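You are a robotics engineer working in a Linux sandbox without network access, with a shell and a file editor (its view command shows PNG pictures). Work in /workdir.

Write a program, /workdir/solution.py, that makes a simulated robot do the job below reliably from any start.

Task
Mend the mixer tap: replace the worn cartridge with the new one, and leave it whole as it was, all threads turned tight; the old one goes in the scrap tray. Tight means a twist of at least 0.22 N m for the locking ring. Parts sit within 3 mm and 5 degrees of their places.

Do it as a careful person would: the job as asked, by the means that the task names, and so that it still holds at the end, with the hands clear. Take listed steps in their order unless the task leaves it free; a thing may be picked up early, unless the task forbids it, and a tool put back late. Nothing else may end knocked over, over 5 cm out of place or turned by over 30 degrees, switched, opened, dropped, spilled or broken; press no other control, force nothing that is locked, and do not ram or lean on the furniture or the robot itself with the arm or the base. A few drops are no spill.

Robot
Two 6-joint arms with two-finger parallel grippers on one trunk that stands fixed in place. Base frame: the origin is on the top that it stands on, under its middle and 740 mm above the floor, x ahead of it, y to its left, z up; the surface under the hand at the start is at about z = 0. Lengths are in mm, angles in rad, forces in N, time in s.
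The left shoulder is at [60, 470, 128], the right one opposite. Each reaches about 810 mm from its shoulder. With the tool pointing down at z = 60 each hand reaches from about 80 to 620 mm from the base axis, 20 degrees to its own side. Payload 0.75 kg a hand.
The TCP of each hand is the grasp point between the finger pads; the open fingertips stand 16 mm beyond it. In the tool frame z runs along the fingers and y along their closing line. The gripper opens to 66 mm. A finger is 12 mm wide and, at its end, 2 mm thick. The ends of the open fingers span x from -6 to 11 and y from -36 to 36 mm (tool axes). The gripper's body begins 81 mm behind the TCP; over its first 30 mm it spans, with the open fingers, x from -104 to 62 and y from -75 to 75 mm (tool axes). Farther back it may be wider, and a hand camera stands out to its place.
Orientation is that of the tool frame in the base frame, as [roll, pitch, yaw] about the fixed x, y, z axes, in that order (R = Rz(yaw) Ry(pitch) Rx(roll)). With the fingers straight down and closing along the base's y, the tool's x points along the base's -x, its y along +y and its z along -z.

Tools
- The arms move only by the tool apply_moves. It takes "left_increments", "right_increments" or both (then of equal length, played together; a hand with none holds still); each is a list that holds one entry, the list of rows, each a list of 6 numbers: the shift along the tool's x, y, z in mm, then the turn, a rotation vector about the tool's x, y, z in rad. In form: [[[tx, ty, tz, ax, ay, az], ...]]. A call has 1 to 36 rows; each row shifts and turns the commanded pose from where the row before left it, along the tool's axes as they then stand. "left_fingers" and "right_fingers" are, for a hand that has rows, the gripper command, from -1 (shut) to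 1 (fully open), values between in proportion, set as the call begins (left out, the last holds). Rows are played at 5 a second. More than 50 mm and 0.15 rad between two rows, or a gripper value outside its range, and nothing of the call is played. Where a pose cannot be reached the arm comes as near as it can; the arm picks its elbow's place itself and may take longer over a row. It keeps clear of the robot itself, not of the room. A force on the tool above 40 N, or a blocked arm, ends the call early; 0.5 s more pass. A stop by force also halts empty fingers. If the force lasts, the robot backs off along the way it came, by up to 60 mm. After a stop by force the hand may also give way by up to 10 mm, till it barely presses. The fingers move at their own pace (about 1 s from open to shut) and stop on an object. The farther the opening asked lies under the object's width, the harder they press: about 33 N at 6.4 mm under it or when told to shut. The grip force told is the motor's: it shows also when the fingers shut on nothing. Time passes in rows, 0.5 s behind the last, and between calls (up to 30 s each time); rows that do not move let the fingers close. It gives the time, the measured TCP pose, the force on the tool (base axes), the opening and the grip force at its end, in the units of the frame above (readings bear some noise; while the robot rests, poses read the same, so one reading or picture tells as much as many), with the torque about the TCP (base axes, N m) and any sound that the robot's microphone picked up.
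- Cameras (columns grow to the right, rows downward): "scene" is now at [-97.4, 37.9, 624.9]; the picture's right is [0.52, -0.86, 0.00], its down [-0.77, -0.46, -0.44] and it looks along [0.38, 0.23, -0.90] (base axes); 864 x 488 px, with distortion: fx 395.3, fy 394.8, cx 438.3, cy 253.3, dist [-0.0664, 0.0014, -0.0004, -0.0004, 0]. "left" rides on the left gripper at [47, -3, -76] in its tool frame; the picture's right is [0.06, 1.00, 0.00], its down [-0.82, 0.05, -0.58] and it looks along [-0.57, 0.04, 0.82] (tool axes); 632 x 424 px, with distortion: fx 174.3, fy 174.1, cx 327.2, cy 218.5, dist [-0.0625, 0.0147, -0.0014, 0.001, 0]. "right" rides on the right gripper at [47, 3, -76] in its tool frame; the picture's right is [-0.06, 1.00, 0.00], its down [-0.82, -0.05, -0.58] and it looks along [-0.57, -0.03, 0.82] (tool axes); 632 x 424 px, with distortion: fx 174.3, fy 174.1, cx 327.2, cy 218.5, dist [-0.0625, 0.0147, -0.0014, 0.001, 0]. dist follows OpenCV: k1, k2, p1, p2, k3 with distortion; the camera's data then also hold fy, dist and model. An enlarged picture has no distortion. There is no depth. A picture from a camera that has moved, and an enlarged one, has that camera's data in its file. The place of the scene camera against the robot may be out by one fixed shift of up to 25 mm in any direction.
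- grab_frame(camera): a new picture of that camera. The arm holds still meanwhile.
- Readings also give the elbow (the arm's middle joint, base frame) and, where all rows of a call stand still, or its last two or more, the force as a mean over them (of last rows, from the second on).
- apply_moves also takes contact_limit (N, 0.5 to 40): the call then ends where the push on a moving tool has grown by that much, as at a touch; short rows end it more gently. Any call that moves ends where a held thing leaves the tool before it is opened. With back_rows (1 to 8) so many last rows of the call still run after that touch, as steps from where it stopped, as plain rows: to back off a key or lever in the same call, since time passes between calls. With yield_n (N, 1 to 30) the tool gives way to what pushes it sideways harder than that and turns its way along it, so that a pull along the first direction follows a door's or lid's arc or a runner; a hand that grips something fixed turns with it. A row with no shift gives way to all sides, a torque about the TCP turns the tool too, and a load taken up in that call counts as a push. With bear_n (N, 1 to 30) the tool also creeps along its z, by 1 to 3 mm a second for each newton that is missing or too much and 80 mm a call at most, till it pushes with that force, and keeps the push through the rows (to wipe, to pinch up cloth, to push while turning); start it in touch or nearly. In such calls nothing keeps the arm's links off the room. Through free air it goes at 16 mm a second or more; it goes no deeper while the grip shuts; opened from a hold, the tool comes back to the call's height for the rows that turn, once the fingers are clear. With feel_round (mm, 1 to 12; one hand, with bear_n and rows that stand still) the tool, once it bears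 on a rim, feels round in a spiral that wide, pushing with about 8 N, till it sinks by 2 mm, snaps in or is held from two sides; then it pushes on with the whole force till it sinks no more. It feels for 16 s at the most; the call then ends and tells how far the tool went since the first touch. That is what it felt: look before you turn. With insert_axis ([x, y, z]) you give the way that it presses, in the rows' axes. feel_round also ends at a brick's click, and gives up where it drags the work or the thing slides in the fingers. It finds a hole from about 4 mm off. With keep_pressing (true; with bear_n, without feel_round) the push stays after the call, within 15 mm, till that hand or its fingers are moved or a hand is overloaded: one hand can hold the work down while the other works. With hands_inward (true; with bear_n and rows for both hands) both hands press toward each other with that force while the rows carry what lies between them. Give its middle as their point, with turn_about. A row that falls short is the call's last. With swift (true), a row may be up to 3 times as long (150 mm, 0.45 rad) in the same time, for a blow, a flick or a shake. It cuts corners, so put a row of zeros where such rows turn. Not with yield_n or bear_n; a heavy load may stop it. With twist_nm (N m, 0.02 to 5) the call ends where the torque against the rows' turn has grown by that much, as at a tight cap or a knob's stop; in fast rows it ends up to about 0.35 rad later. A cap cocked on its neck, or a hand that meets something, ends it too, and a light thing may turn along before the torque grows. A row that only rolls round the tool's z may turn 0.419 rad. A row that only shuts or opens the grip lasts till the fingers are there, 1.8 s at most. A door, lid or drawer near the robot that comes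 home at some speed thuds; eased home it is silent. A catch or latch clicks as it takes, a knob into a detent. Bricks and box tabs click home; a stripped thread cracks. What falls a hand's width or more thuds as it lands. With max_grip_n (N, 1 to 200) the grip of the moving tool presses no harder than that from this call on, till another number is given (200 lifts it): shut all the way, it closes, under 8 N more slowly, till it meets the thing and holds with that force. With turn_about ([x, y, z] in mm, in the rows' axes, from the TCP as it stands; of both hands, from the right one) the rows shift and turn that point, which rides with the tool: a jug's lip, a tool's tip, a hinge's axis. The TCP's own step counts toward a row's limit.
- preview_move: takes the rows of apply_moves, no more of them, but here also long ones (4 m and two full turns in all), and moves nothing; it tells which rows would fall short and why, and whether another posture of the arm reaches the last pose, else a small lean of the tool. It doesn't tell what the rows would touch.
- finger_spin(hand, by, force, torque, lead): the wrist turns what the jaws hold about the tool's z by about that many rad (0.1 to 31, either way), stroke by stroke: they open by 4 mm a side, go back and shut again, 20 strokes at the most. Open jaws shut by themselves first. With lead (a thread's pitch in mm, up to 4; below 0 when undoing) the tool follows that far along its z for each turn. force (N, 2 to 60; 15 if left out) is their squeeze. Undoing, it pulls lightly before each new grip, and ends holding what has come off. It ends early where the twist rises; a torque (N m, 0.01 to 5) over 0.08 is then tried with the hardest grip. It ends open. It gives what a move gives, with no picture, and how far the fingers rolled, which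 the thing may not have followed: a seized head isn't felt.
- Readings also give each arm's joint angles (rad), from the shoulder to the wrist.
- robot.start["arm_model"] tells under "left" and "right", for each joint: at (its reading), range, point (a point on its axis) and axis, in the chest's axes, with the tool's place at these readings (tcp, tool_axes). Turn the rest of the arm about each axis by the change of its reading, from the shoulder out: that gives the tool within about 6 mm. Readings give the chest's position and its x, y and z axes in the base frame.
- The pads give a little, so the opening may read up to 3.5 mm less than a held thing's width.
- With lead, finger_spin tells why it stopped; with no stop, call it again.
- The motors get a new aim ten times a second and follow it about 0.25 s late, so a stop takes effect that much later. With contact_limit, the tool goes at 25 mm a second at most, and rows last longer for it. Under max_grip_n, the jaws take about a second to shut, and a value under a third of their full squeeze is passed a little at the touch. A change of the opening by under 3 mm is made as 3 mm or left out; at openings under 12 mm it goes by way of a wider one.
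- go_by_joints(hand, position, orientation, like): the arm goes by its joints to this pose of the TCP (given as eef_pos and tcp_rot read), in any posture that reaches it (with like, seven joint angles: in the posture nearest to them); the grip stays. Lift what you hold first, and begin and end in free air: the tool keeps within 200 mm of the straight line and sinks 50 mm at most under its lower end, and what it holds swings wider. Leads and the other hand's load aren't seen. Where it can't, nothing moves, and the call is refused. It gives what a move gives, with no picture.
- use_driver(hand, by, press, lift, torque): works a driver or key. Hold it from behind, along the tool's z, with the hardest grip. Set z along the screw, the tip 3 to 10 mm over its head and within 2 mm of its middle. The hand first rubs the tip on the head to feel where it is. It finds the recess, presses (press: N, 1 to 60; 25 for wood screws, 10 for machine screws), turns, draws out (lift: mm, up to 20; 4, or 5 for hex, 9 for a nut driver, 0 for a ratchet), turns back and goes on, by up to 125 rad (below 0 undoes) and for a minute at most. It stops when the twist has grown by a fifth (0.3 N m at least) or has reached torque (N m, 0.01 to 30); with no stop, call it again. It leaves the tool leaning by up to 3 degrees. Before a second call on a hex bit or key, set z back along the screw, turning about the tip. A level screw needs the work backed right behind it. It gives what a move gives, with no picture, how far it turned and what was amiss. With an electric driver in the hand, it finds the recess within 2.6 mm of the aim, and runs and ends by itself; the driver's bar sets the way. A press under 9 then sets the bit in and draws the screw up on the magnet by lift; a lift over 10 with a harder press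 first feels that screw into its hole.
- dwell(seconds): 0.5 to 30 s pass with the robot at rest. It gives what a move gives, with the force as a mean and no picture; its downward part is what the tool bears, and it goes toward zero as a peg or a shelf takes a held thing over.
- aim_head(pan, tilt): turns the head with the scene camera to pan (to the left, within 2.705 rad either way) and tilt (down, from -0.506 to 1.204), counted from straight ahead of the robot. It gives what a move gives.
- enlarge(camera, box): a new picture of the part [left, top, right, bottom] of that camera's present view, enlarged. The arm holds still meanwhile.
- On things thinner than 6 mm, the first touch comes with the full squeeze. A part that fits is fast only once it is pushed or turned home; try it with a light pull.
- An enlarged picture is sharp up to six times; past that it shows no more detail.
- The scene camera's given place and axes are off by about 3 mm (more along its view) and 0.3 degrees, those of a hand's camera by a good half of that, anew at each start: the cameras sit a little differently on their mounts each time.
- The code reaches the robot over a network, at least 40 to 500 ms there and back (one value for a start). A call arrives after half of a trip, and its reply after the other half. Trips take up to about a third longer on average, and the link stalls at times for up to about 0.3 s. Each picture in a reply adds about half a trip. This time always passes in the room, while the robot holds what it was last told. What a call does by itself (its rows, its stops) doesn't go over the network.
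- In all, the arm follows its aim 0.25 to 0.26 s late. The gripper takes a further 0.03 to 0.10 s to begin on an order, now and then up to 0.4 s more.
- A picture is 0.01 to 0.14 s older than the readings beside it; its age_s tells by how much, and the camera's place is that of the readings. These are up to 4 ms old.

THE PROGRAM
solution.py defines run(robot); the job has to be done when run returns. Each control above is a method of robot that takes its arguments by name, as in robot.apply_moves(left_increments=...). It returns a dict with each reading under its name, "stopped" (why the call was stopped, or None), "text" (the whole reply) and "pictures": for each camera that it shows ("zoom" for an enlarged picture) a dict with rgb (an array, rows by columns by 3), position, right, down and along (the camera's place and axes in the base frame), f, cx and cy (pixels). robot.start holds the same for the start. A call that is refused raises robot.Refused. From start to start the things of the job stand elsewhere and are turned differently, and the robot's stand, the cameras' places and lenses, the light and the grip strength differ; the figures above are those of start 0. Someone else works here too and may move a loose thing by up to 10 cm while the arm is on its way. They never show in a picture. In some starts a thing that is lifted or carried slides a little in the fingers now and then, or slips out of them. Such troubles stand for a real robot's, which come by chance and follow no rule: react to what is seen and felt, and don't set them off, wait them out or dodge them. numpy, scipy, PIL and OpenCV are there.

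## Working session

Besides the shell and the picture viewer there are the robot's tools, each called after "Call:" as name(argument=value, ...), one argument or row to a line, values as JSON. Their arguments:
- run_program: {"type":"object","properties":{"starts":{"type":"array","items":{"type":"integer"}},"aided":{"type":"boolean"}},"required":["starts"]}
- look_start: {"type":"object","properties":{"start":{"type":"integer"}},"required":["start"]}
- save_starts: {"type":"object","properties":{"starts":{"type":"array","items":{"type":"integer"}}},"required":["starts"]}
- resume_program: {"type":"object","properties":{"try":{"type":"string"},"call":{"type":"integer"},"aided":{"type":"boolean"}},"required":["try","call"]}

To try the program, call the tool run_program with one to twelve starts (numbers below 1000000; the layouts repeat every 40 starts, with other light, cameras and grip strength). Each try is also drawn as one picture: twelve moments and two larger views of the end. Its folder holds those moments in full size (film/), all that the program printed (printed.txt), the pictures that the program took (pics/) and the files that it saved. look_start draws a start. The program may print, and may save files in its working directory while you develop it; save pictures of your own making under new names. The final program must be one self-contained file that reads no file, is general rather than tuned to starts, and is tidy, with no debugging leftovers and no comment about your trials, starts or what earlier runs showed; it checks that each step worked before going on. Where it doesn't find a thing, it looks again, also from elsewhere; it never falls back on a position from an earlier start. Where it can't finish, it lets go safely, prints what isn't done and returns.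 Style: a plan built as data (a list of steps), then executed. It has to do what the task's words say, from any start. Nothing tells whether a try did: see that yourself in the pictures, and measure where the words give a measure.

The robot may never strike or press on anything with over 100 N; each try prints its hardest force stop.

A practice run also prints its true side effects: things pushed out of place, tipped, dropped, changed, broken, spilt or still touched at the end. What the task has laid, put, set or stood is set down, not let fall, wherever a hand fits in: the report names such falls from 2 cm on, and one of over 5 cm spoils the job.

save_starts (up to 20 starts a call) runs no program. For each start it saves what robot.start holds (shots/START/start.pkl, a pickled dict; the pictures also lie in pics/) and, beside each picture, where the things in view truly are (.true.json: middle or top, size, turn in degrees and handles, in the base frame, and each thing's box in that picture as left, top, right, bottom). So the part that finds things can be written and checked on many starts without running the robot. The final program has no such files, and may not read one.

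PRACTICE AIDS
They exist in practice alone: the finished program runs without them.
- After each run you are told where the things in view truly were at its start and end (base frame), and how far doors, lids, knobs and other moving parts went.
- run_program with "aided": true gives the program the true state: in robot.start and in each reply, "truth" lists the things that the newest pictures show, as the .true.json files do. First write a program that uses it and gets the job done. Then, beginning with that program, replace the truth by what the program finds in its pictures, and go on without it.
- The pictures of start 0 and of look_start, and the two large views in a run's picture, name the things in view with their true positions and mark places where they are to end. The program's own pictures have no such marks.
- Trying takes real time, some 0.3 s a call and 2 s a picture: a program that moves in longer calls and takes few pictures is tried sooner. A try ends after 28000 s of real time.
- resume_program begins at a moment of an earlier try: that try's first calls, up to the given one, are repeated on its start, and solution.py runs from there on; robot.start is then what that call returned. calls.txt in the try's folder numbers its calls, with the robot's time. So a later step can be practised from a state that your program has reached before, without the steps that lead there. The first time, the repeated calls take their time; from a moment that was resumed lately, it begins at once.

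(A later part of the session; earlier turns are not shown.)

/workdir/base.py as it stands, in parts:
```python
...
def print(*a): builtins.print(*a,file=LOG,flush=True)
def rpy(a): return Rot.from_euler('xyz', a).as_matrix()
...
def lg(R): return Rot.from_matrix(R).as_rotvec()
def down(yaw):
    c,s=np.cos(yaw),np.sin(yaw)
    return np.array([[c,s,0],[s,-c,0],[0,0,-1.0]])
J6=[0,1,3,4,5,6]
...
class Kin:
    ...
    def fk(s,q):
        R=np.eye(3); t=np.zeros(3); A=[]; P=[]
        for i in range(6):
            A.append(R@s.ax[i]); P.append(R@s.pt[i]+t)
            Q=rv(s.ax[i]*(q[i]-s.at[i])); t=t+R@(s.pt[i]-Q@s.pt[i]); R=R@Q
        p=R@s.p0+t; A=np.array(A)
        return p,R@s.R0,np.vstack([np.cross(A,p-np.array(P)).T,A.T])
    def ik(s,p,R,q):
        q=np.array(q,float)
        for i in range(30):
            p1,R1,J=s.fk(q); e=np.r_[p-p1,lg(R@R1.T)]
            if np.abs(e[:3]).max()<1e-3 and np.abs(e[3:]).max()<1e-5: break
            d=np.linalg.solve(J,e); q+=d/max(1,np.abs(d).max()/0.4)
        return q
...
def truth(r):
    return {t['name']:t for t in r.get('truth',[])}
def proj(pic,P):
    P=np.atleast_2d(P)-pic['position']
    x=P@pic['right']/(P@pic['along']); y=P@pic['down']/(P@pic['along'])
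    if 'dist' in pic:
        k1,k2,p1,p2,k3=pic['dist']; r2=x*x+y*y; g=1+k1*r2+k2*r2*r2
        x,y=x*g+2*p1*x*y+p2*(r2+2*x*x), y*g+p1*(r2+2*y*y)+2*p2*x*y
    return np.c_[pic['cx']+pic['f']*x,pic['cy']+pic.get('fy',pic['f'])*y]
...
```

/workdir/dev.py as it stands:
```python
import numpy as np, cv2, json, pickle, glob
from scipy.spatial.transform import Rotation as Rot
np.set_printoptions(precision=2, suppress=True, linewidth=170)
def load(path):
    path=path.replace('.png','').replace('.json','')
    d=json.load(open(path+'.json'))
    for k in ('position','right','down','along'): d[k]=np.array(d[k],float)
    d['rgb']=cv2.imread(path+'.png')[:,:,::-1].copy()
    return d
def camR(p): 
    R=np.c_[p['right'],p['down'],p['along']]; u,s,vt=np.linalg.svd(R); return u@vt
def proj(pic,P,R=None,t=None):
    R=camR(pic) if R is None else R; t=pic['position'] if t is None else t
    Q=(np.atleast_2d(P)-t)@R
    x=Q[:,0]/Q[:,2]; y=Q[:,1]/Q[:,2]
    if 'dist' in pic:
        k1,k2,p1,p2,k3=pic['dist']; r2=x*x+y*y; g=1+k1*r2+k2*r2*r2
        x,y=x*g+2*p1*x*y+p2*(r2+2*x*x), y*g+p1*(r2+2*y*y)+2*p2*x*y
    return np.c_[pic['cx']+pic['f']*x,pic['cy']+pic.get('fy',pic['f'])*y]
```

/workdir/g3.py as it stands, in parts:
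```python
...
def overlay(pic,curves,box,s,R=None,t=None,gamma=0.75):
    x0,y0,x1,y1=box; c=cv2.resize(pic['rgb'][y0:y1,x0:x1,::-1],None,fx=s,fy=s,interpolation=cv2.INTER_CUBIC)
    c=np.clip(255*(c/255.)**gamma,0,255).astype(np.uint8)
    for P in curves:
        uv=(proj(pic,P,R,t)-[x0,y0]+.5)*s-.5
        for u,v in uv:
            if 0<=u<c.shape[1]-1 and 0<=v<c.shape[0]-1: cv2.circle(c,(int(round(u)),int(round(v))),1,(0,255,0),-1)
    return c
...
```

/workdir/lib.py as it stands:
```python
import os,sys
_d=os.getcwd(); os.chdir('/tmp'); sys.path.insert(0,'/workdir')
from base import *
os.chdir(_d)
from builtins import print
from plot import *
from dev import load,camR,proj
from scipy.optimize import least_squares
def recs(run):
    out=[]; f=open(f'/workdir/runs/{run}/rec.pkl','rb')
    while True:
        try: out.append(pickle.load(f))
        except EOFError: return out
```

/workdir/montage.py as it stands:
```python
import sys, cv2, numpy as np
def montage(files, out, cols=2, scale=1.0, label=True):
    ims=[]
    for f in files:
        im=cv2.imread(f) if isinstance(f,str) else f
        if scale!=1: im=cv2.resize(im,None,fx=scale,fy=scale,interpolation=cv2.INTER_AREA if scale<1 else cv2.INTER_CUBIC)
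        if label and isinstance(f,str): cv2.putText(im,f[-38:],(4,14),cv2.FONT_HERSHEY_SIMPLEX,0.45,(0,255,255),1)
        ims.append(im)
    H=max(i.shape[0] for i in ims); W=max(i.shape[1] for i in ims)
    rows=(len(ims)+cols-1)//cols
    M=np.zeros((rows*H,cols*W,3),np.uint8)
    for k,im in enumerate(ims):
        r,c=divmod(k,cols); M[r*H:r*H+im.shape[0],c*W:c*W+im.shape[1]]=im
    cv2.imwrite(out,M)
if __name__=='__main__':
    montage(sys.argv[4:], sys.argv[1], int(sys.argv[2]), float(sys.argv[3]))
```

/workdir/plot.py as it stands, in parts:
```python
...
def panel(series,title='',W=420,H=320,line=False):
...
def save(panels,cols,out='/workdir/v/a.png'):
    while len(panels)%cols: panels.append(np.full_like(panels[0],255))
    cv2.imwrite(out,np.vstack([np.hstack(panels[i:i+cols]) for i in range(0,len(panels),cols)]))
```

View /workdir/v/a.png

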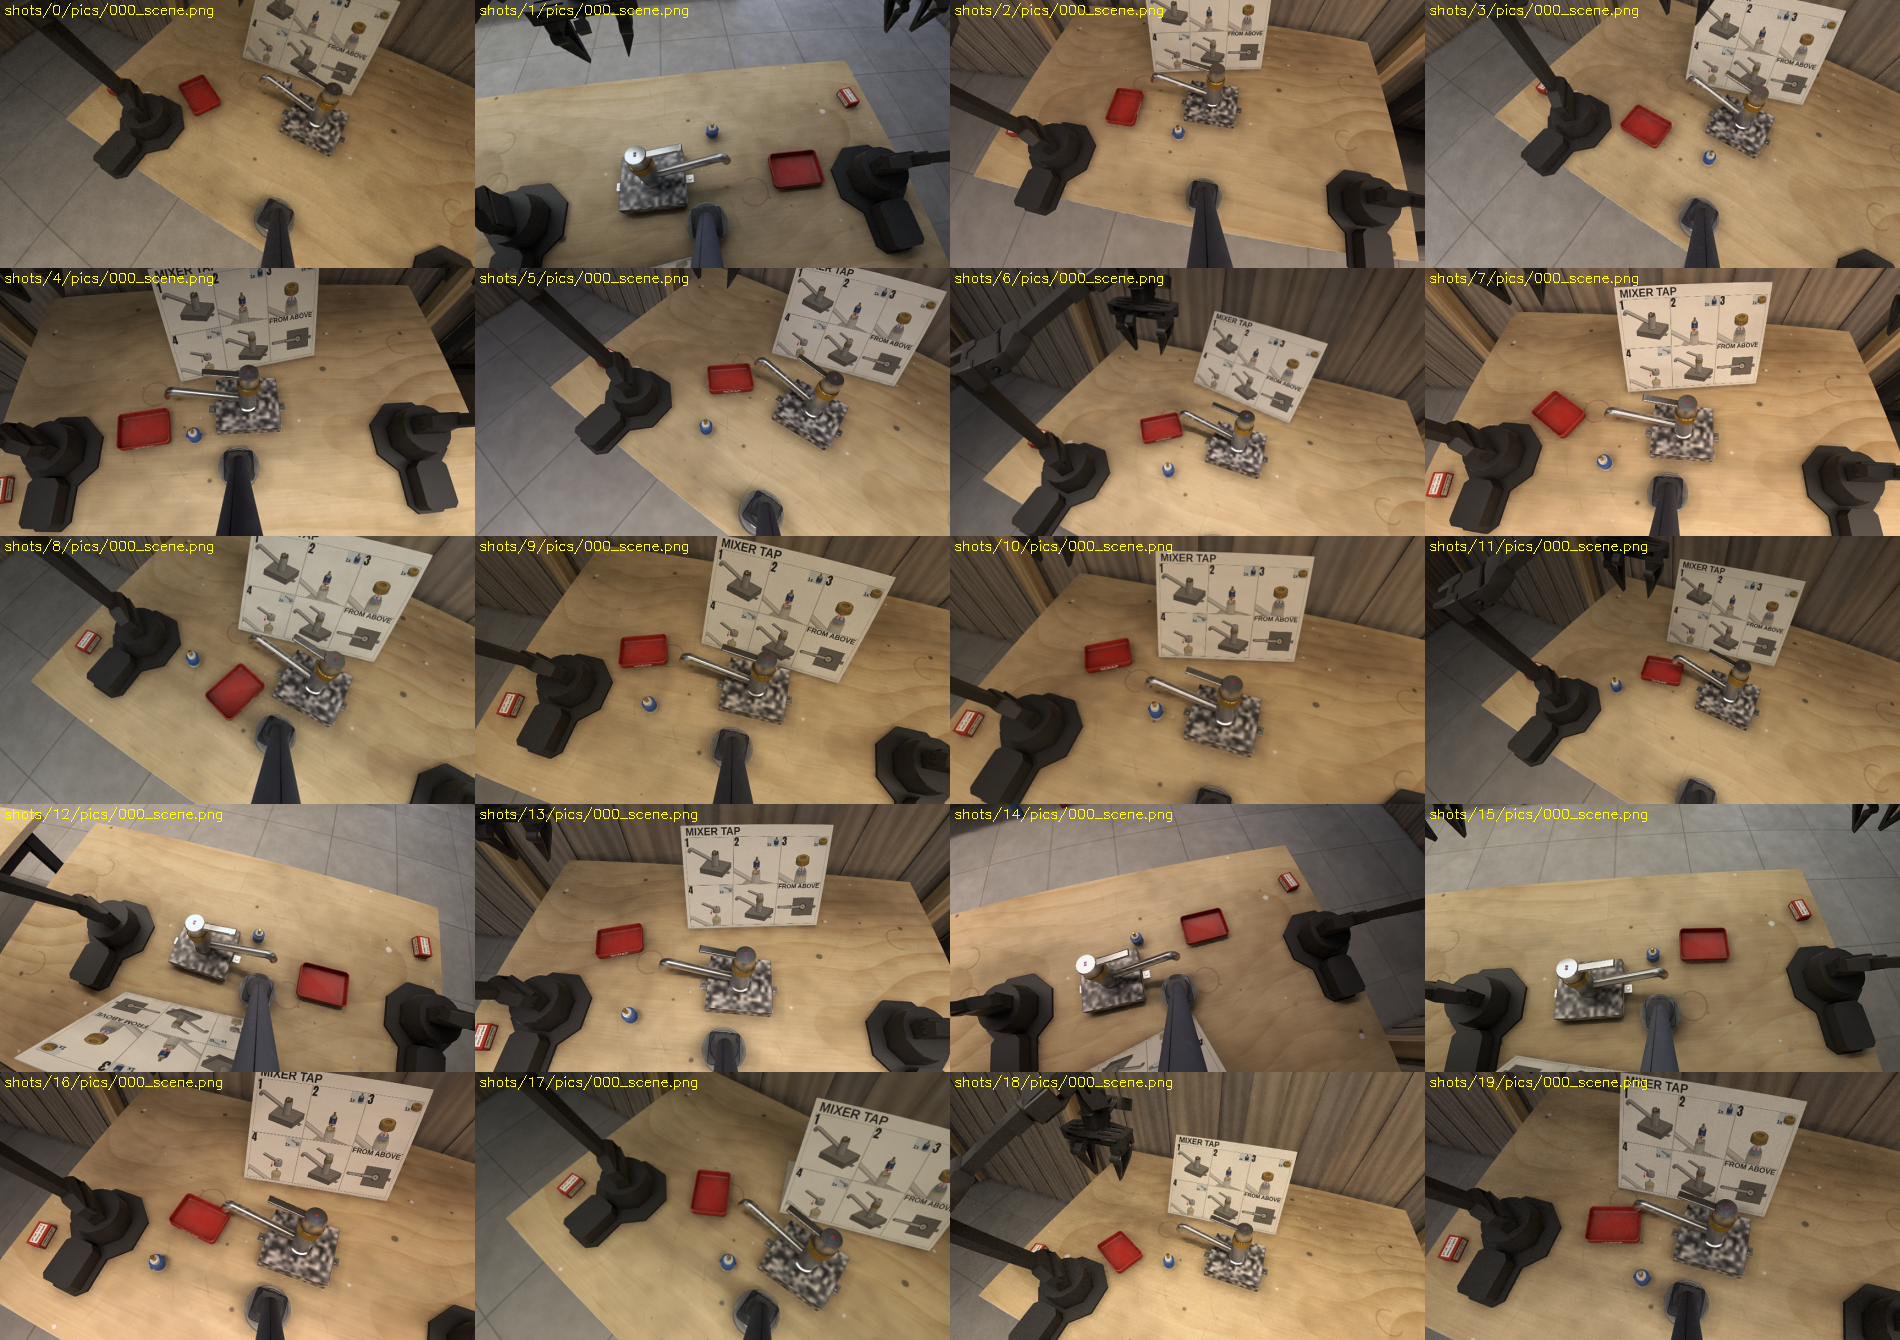

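```bash
cd /workdir && cat > an2.py <<'E'
from lib import *
P=[[],[],[],[],[],[]]
for run in ('013_start0','013_start1','013_start4','013_start12'):
    D=recs(run); k=Kin(D[0][2],'left'); p0=np.array(D[0][2]['left_eef_pos']); R0=rpy(D[0][2]['left_tcp_rot']); Q=down(np.pi)@R0.T
    L=[];q_=[];F=[];r_=[]
    for name,kw,r,note in D:
        if name!='apply_moves': continue
        p=np.array(r['left_eef_pos']); R=rpy(r['left_tcp_rot']); q=k.ik(p,R,np.array(r['left_joint angles'])[J6])
        L.append(np.linalg.solve(k.fk(q)[2],np.r_[p0+Q@(note[0]-p0)-p,lg(Q@note[1]@R.T)])*1e3); q_.append(q); F.append(r['left_force']); r_.append(np.hypot(p[0]-60,p[1]-470))
    L=np.array(L)[1:]; d=np.diff(np.array(q_),axis=0)*1e3; r_=np.array(r_)[1:]; F=np.array(F)[1:]
    for i in range(6): P[i].append((r_,L[:,i],d[:,i]))
pan=[]
for i in range(6):
    r_,L,d=[np.concatenate(x) for x in zip(*P[i])]; ok=abs(L)<50
    S=[(r_[m&ok],L[m&ok]) for m in ((d>2)&(d<12),(d<-2)&(d>-12),d>=12,d<=-12)]
    pan.append(panel(S,f'joint {i}: blue +small red -small green +big orange -big',600,420))
save(pan,3)
print(open('runs/013_start0/pics/200_zoom.json').read()); print(open('runs/013_start0/pics/201_left.json').read())
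print({k:(v if k!='rgb' else 0) for k,v in D[-1][2]['pictures']['left'].items()}); print(D[-3][2]['text']); print(D[0][2]['arm_model']['right'])
E
python3 an2.py
```

```text
{"position": [366.7, 245.4, 324.9], "right": [0.9338, -0.3577, 0.0013], "down": [-0.2938, -0.7648, 0.5734], "along": [-0.2041, -0.5358, -0.8193], "f": 561.7, "cx": 324.0, "cy": 260.4, "age_s": 0.018}
{"position": [366.7, 245.4, 324.9], "right": [0.9338, -0.3577, 0.0013], "down": [-0.2938, -0.7648, 0.5734], "along": [-0.2041, -0.5358, -0.8193], "f": 174.3, "cx": 327.2, "cy": 218.5, "fy": 174.1, "dist": [-0.0625, 0.0147, -0.0014, 0.001, 0], "model": "radial", "age_s": 0.022}
{'position': array([315.9,  70.3, 252.5]), 'right': array([-0.6 , -0.8 ,  0.05]), 'down': array([-0.63,  0.51,  0.59]), 'along': array([-0.5 ,  0.32, -0.81]), 'f': 174.3, 'cx': 327.2, 'cy': 218.5, 'fy': 174.1, 'dist': array([-0.06,  0.01, -0.  ,  0.  ,  0.  ]), 'model': 'radial', 'age_s': 0.114}
clock: 172.6
left_eef_pos: [274.4, 95.8, 177.1]
left_tcp_rot: [3.091, 0.011, -0.703]
left_force: [-0.3, 0.3, 1.6]
left_mean force: [-0.53, 0.29, 1.55]
left_torque: [0.21, 0.02, 0.02]
left_gripper_width: 65.8
left_gripper_force: 0.0
left_joint angles: [1.026, 0.248, 0.0, 1.415, 0.052, 1.473, -2.824]
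left_elbow: [127.8, 358.0, 404.1]
right_eef_pos: [300.3, -470.2, 325.8]
right_tcp_rot: [3.138, -0.013, 3.14]
right_force: [-0.2, 0.5, 0.2]
right_mean force: [-0.13, -0.05, -0.01]
right_torque: [-0.01, 0.01, 0.03]
right_gripper_width: 66.0
right_gripper_force: 0.1
right_joint angles: [-0.003, -0.333, 0.0, 1.583, 0.003, 1.904, -0.002]
right_elbow: [18.2, -470.0, 430.8]
left joints allow a turn about the tool's z of: [0.175, -5.76]
chest position: [-0.0, 0.1, 127.9]
chest axes: [[1.0, 0.0, 0.0], [0.0, 1.0, 0.0], [0.0, 0.0, 1.0]]
head pan, tilt: [0.311, 1.201]
{'at': [0.00035, -0.33545, 0.0, 1.58424, 0.00105, 1.90049, 0.00105], 'range': [[-3.05433, 3.05433], [-1.81514, 1.22173], [0.0, 0.0], [0.03491, 3.10669], [-3.05433, 3.05433], [-1.8326, 2.19911], [-3.05433, 3.05433]], 'point': [[60.0, -470.0, -48.0], [60.0, -470.0, 0.0], [60.0, -470.0, 0.0], [17.5, -470.0, 302.9], [207.2, -470.0, 366.2], [302.1, -469.9, 397.8], [301.3, -469.8, 293.1]], 'axis': [[0.0, 0.0, 1.0], [-0.0003, 1.0, 0.0], [0.0, 0.0, 0.0], [-0.0003, 1.0, 0.0], [0.9487, 0.0003, 0.3163], [-0.0006, 1.0, 0.001], [-0.0078, 0.0009, -1.0]], 'slides': [False, False, False, False, False, False, False], 'tcp': [300.6, -469.7, 198.1], 'tool_axes': [[-1.0, 0.0013, 0.0071], [0.0013, 1.0, 0.0009], [-0.0071, 0.0009, -1.0]]}
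```

View /workdir/v/a.png

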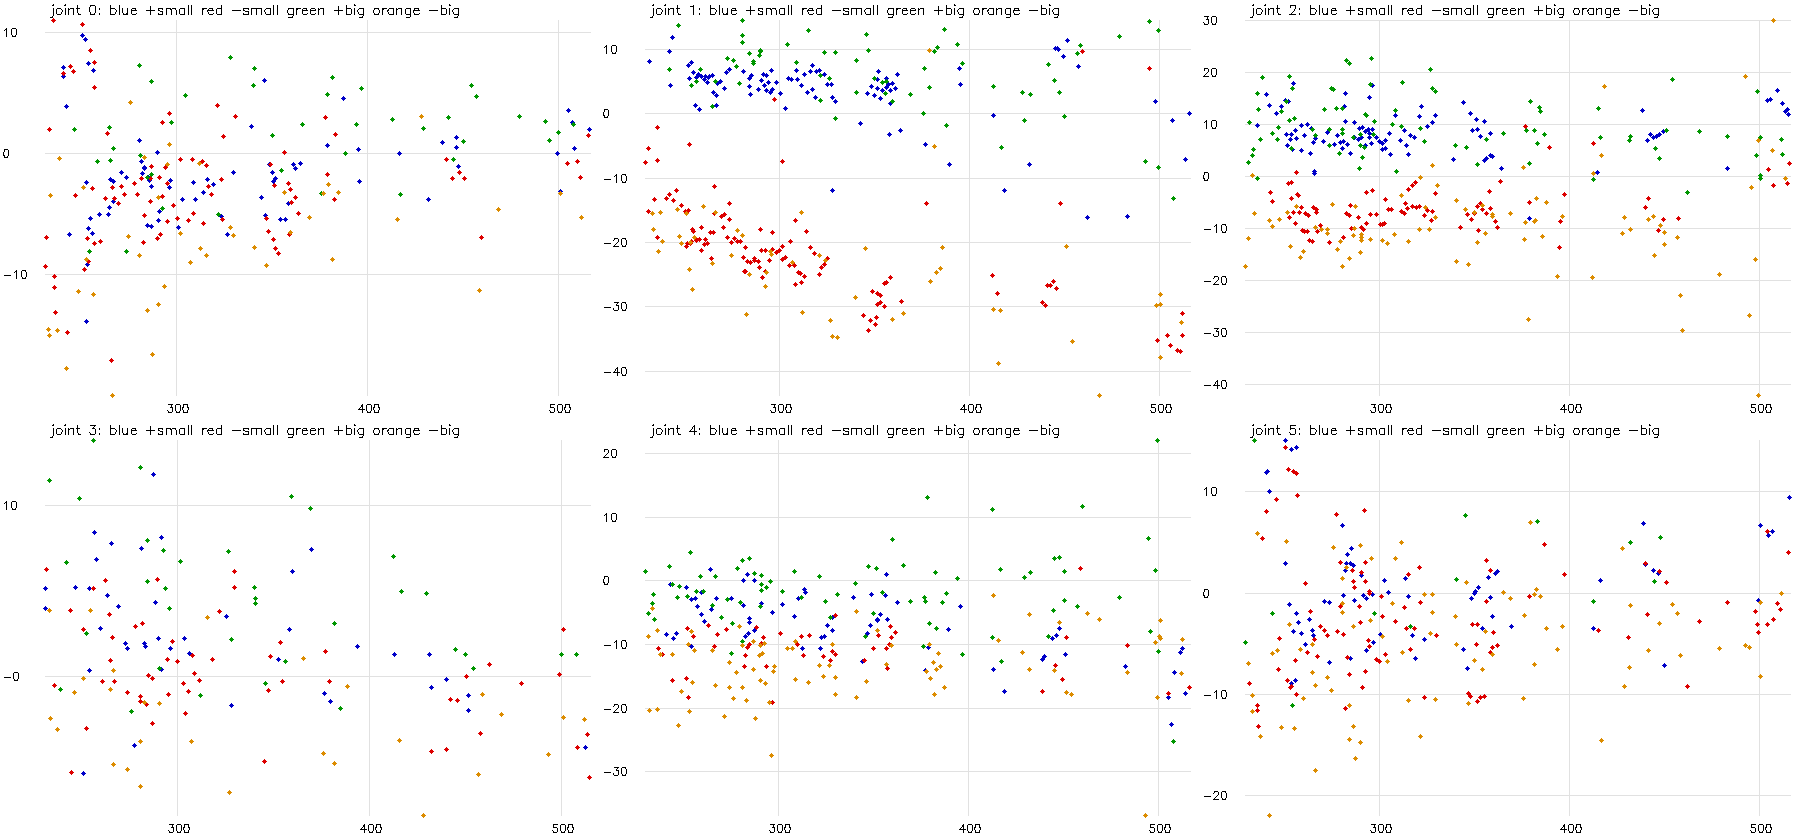

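```bash
cd /workdir && cat > an3.py <<'E'
from lib import *
import glob
from g3 import overlay
from montage import montage
ims=[]
for run in ('013_start0','013_start1','013_start4','013_start12'):
    D=recs(run); r=D[-3][2]; pic=load(sorted(glob.glob(f'runs/{run}/pics/*zoom.png'))[-1]); R=rpy(r['left_tcp_rot']); p=np.array(r['left_eef_pos']); h=r['left_gripper_width']/2
    print(h, (pic['position']-p)@R, R.T@pic['right'], R.T@pic['along'])
    P=np.array([[x,s*(h+t),16] for x in np.linspace(-6,6,7) for s in(-1,1) for t in (0,2)])@R.T+p
    ims.append(overlay(pic,[P],(40,60,600,260),1.7,gamma=0.5))
montage(ims,'v/a.png',2)
E
python3 an3.py
```

```text
33.0 [ 47.43  -2.88 -75.61] [0.06 1.   0.  ] [-0.57  0.03  0.82]
32.75 [ 45.92  -1.81 -75.74] [0.06 1.   0.  ] [-0.58  0.04  0.82]
33.05 [ 45.18  -3.09 -75.76] [0.06 1.   0.  ] [-0.57  0.03  0.82]
32.9 [ 47.31  -3.53 -76.2 ] [ 0.06  1.   -0.  ] [-0.58  0.03  0.82]
```

View /workdir/v/a.png

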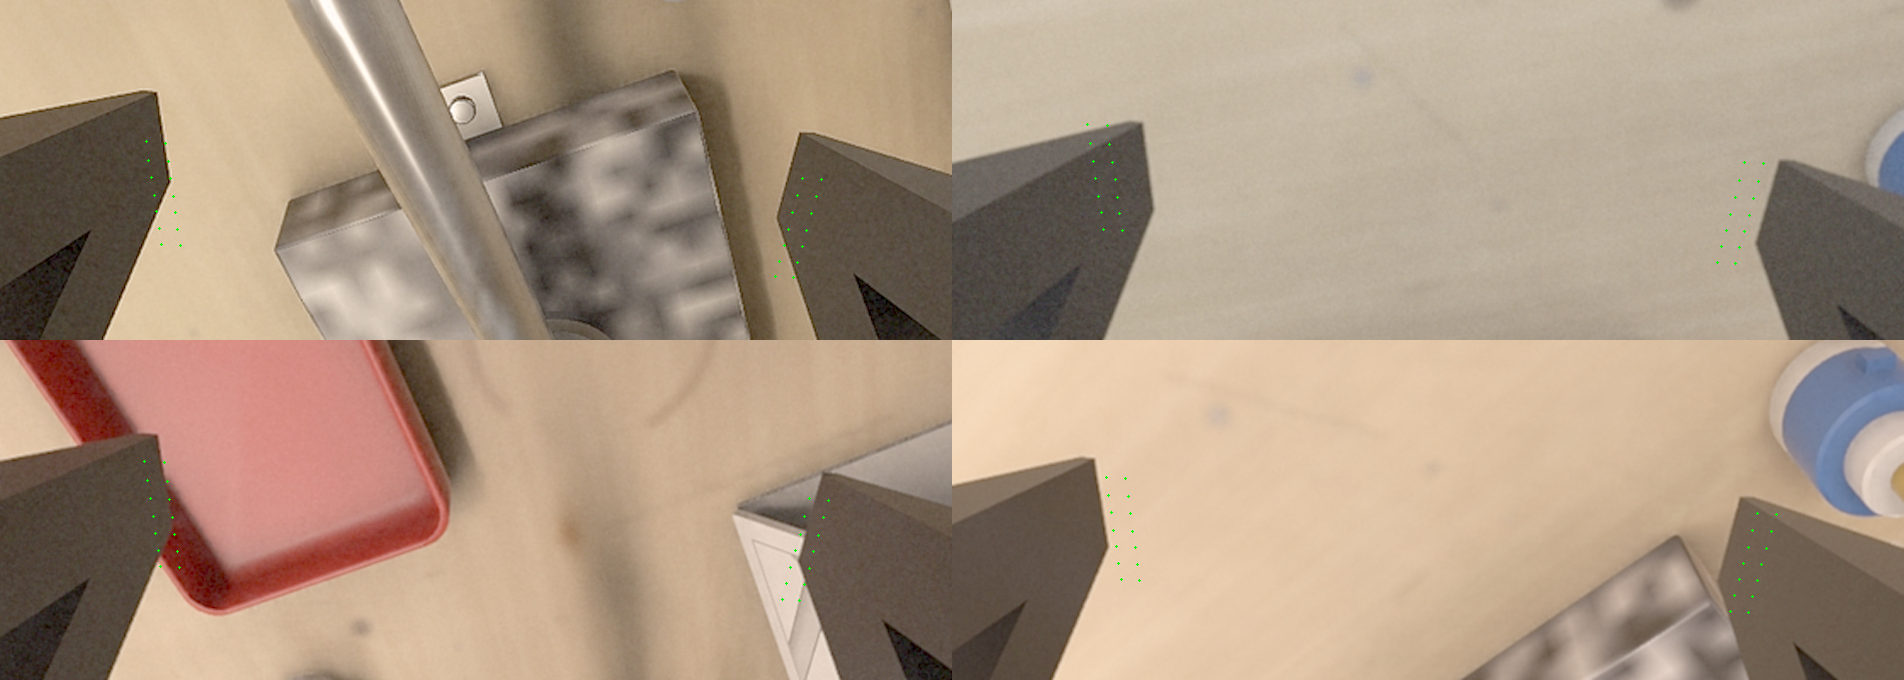

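```bash
mkdir -p /workdir/src && cd /workdir && cat > an4.py <<'E'
from lib import *
from montage import montage
import glob
from scipy.ndimage import gaussian_filter
def chroma(rgb):
    L=np.log(cv2.GaussianBlur(rgb.astype('f'),(0,0),0.8)+4); a=L[...,0]-L[...,1]; b=L[...,1]-L[...,2]
    ok=(L[...,1]>np.log(60))&(b>0.16)&(b<0.8)&(a>0)&(a<.6)&(rgb.max(2)<250)
    H,ea,eb=np.histogram2d(a[ok],b[ok],bins=[np.arange(0,.61,.01),np.arange(0.16,.81,.01)],weights=(np.exp(L[...,1])*b)[ok]**2); H=gaussian_filter(H,2); i,j=np.unravel_index(H.argmax(),H.shape)
    a0,b0=ea[i]+.005,eb[j]+.005; m=ok&(np.hypot(a-a0,b-b0)<0.05)
    return a-a0,b-b0,L[...,1]-np.median(L[...,1][m]),(a0,b0)
ims=[]
for s in range(20):
    pic=load(f'shots/{s}/pics/000_scene.png'); a,b,l,w=chroma(pic['rgb']); T=truth({'truth':json.load(open(f'shots/{s}/pics/000_scene.true.json'))['things']}) if (json:=__import__('json')) else 0
    c=np.array(T['locking ring']['centre']); u,v=proj(pic,[c[0],c[1],40])[0].astype(int); 
    G=np.array([[x,y,40] for x in range(-60,61,10) for y in range(-70,71,10)])+[c[0],c[1],0]; uv=proj(pic,G).astype(int)
    print(s,np.round(w,2),'granite',np.median(a[uv[:,1],uv[:,0]]).round(2),np.median(b[uv[:,1],uv[:,0]]).round(2),np.percentile(l[uv[:,1],uv[:,0]],[10,50,90]), 'max b',np.percentile(b[v-60:v+20,u-40:u+60],99.5).round(2))
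    if s in (0,1,7,12,17,19,14,18): ims.append(np.dstack([np.clip(128-b*250,0,255),np.clip(128+l*100,0,255),np.clip(128+a*250,0,255)]).astype(np.uint8))
montage(ims,'v/a.png',3,0.72)
E
python3 an4.py
```

```text
0 [0.2  0.37] granite -0.08 -0.23 [-0.96 -0.51 -0.08] max b 0.82
1 [0.11 0.21] granite -0.1 -0.21 [-1.06 -0.46 -0.04] max b 0.6
2 [0.22 0.34] granite -0.09 -0.24 [-0.84 -0.46 -0.  ] max b 0.77
3 [0.18 0.32] granite -0.09 -0.24 [-0.86 -0.43 -0.03] max b 0.71
4 [0.16 0.28] granite -0.08 -0.22 [-0.95 -0.55 -0.09] max b 0.63
5 [0.15 0.26] granite -0.08 -0.22 [-0.97 -0.54 -0.11] max b 0.76
6 [0.2  0.32] granite -0.1 -0.25 [-0.76 -0.31  0.13] max b 0.67
7 [0.22 0.35] granite -0.09 -0.24 [-0.8  -0.37  0.03] max b 0.55
8 [0.14 0.29] granite -0.09 -0.23 [-0.86 -0.51 -0.03] max b 0.66
9 [0.2  0.38] granite -0.09 -0.23 [-0.85 -0.5  -0.03] max b 0.66
10 [0.24 0.4 ] granite -0.11 -0.26 [-0.72 -0.38  0.06] max b 0.67
11 [0.18 0.33] granite -0.08 -0.22 [-0.88 -0.55 -0.1 ] max b 0.77
12 [0.16 0.29] granite -0.08 -0.21 [-1.1  -0.46  0.28] max b 0.42
13 [0.18 0.32] granite -0.1 -0.25 [-0.75 -0.36  0.12] max b 0.53
14 [0.2 0.3] granite -0.1 -0.24 [-1.01 -0.4   0.13] max b 0.45
15 [0.15 0.31] granite -0.09 -0.22 [-1.11 -0.42  0.04] max b 0.54
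16 [0.22 0.34] granite -0.09 -0.24 [-0.81 -0.47  0.04] max b 0.6
17 [0.16 0.34] granite -0.09 -0.23 [-0.83 -0.47 -0.06] max b 0.64
18 [0.2  0.38] granite -0.1 -0.26 [-0.78 -0.34  0.11] max b 0.67
19 [0.16 0.31] granite -0.09 -0.23 [-0.8  -0.49 -0.01] max b 0.63
```

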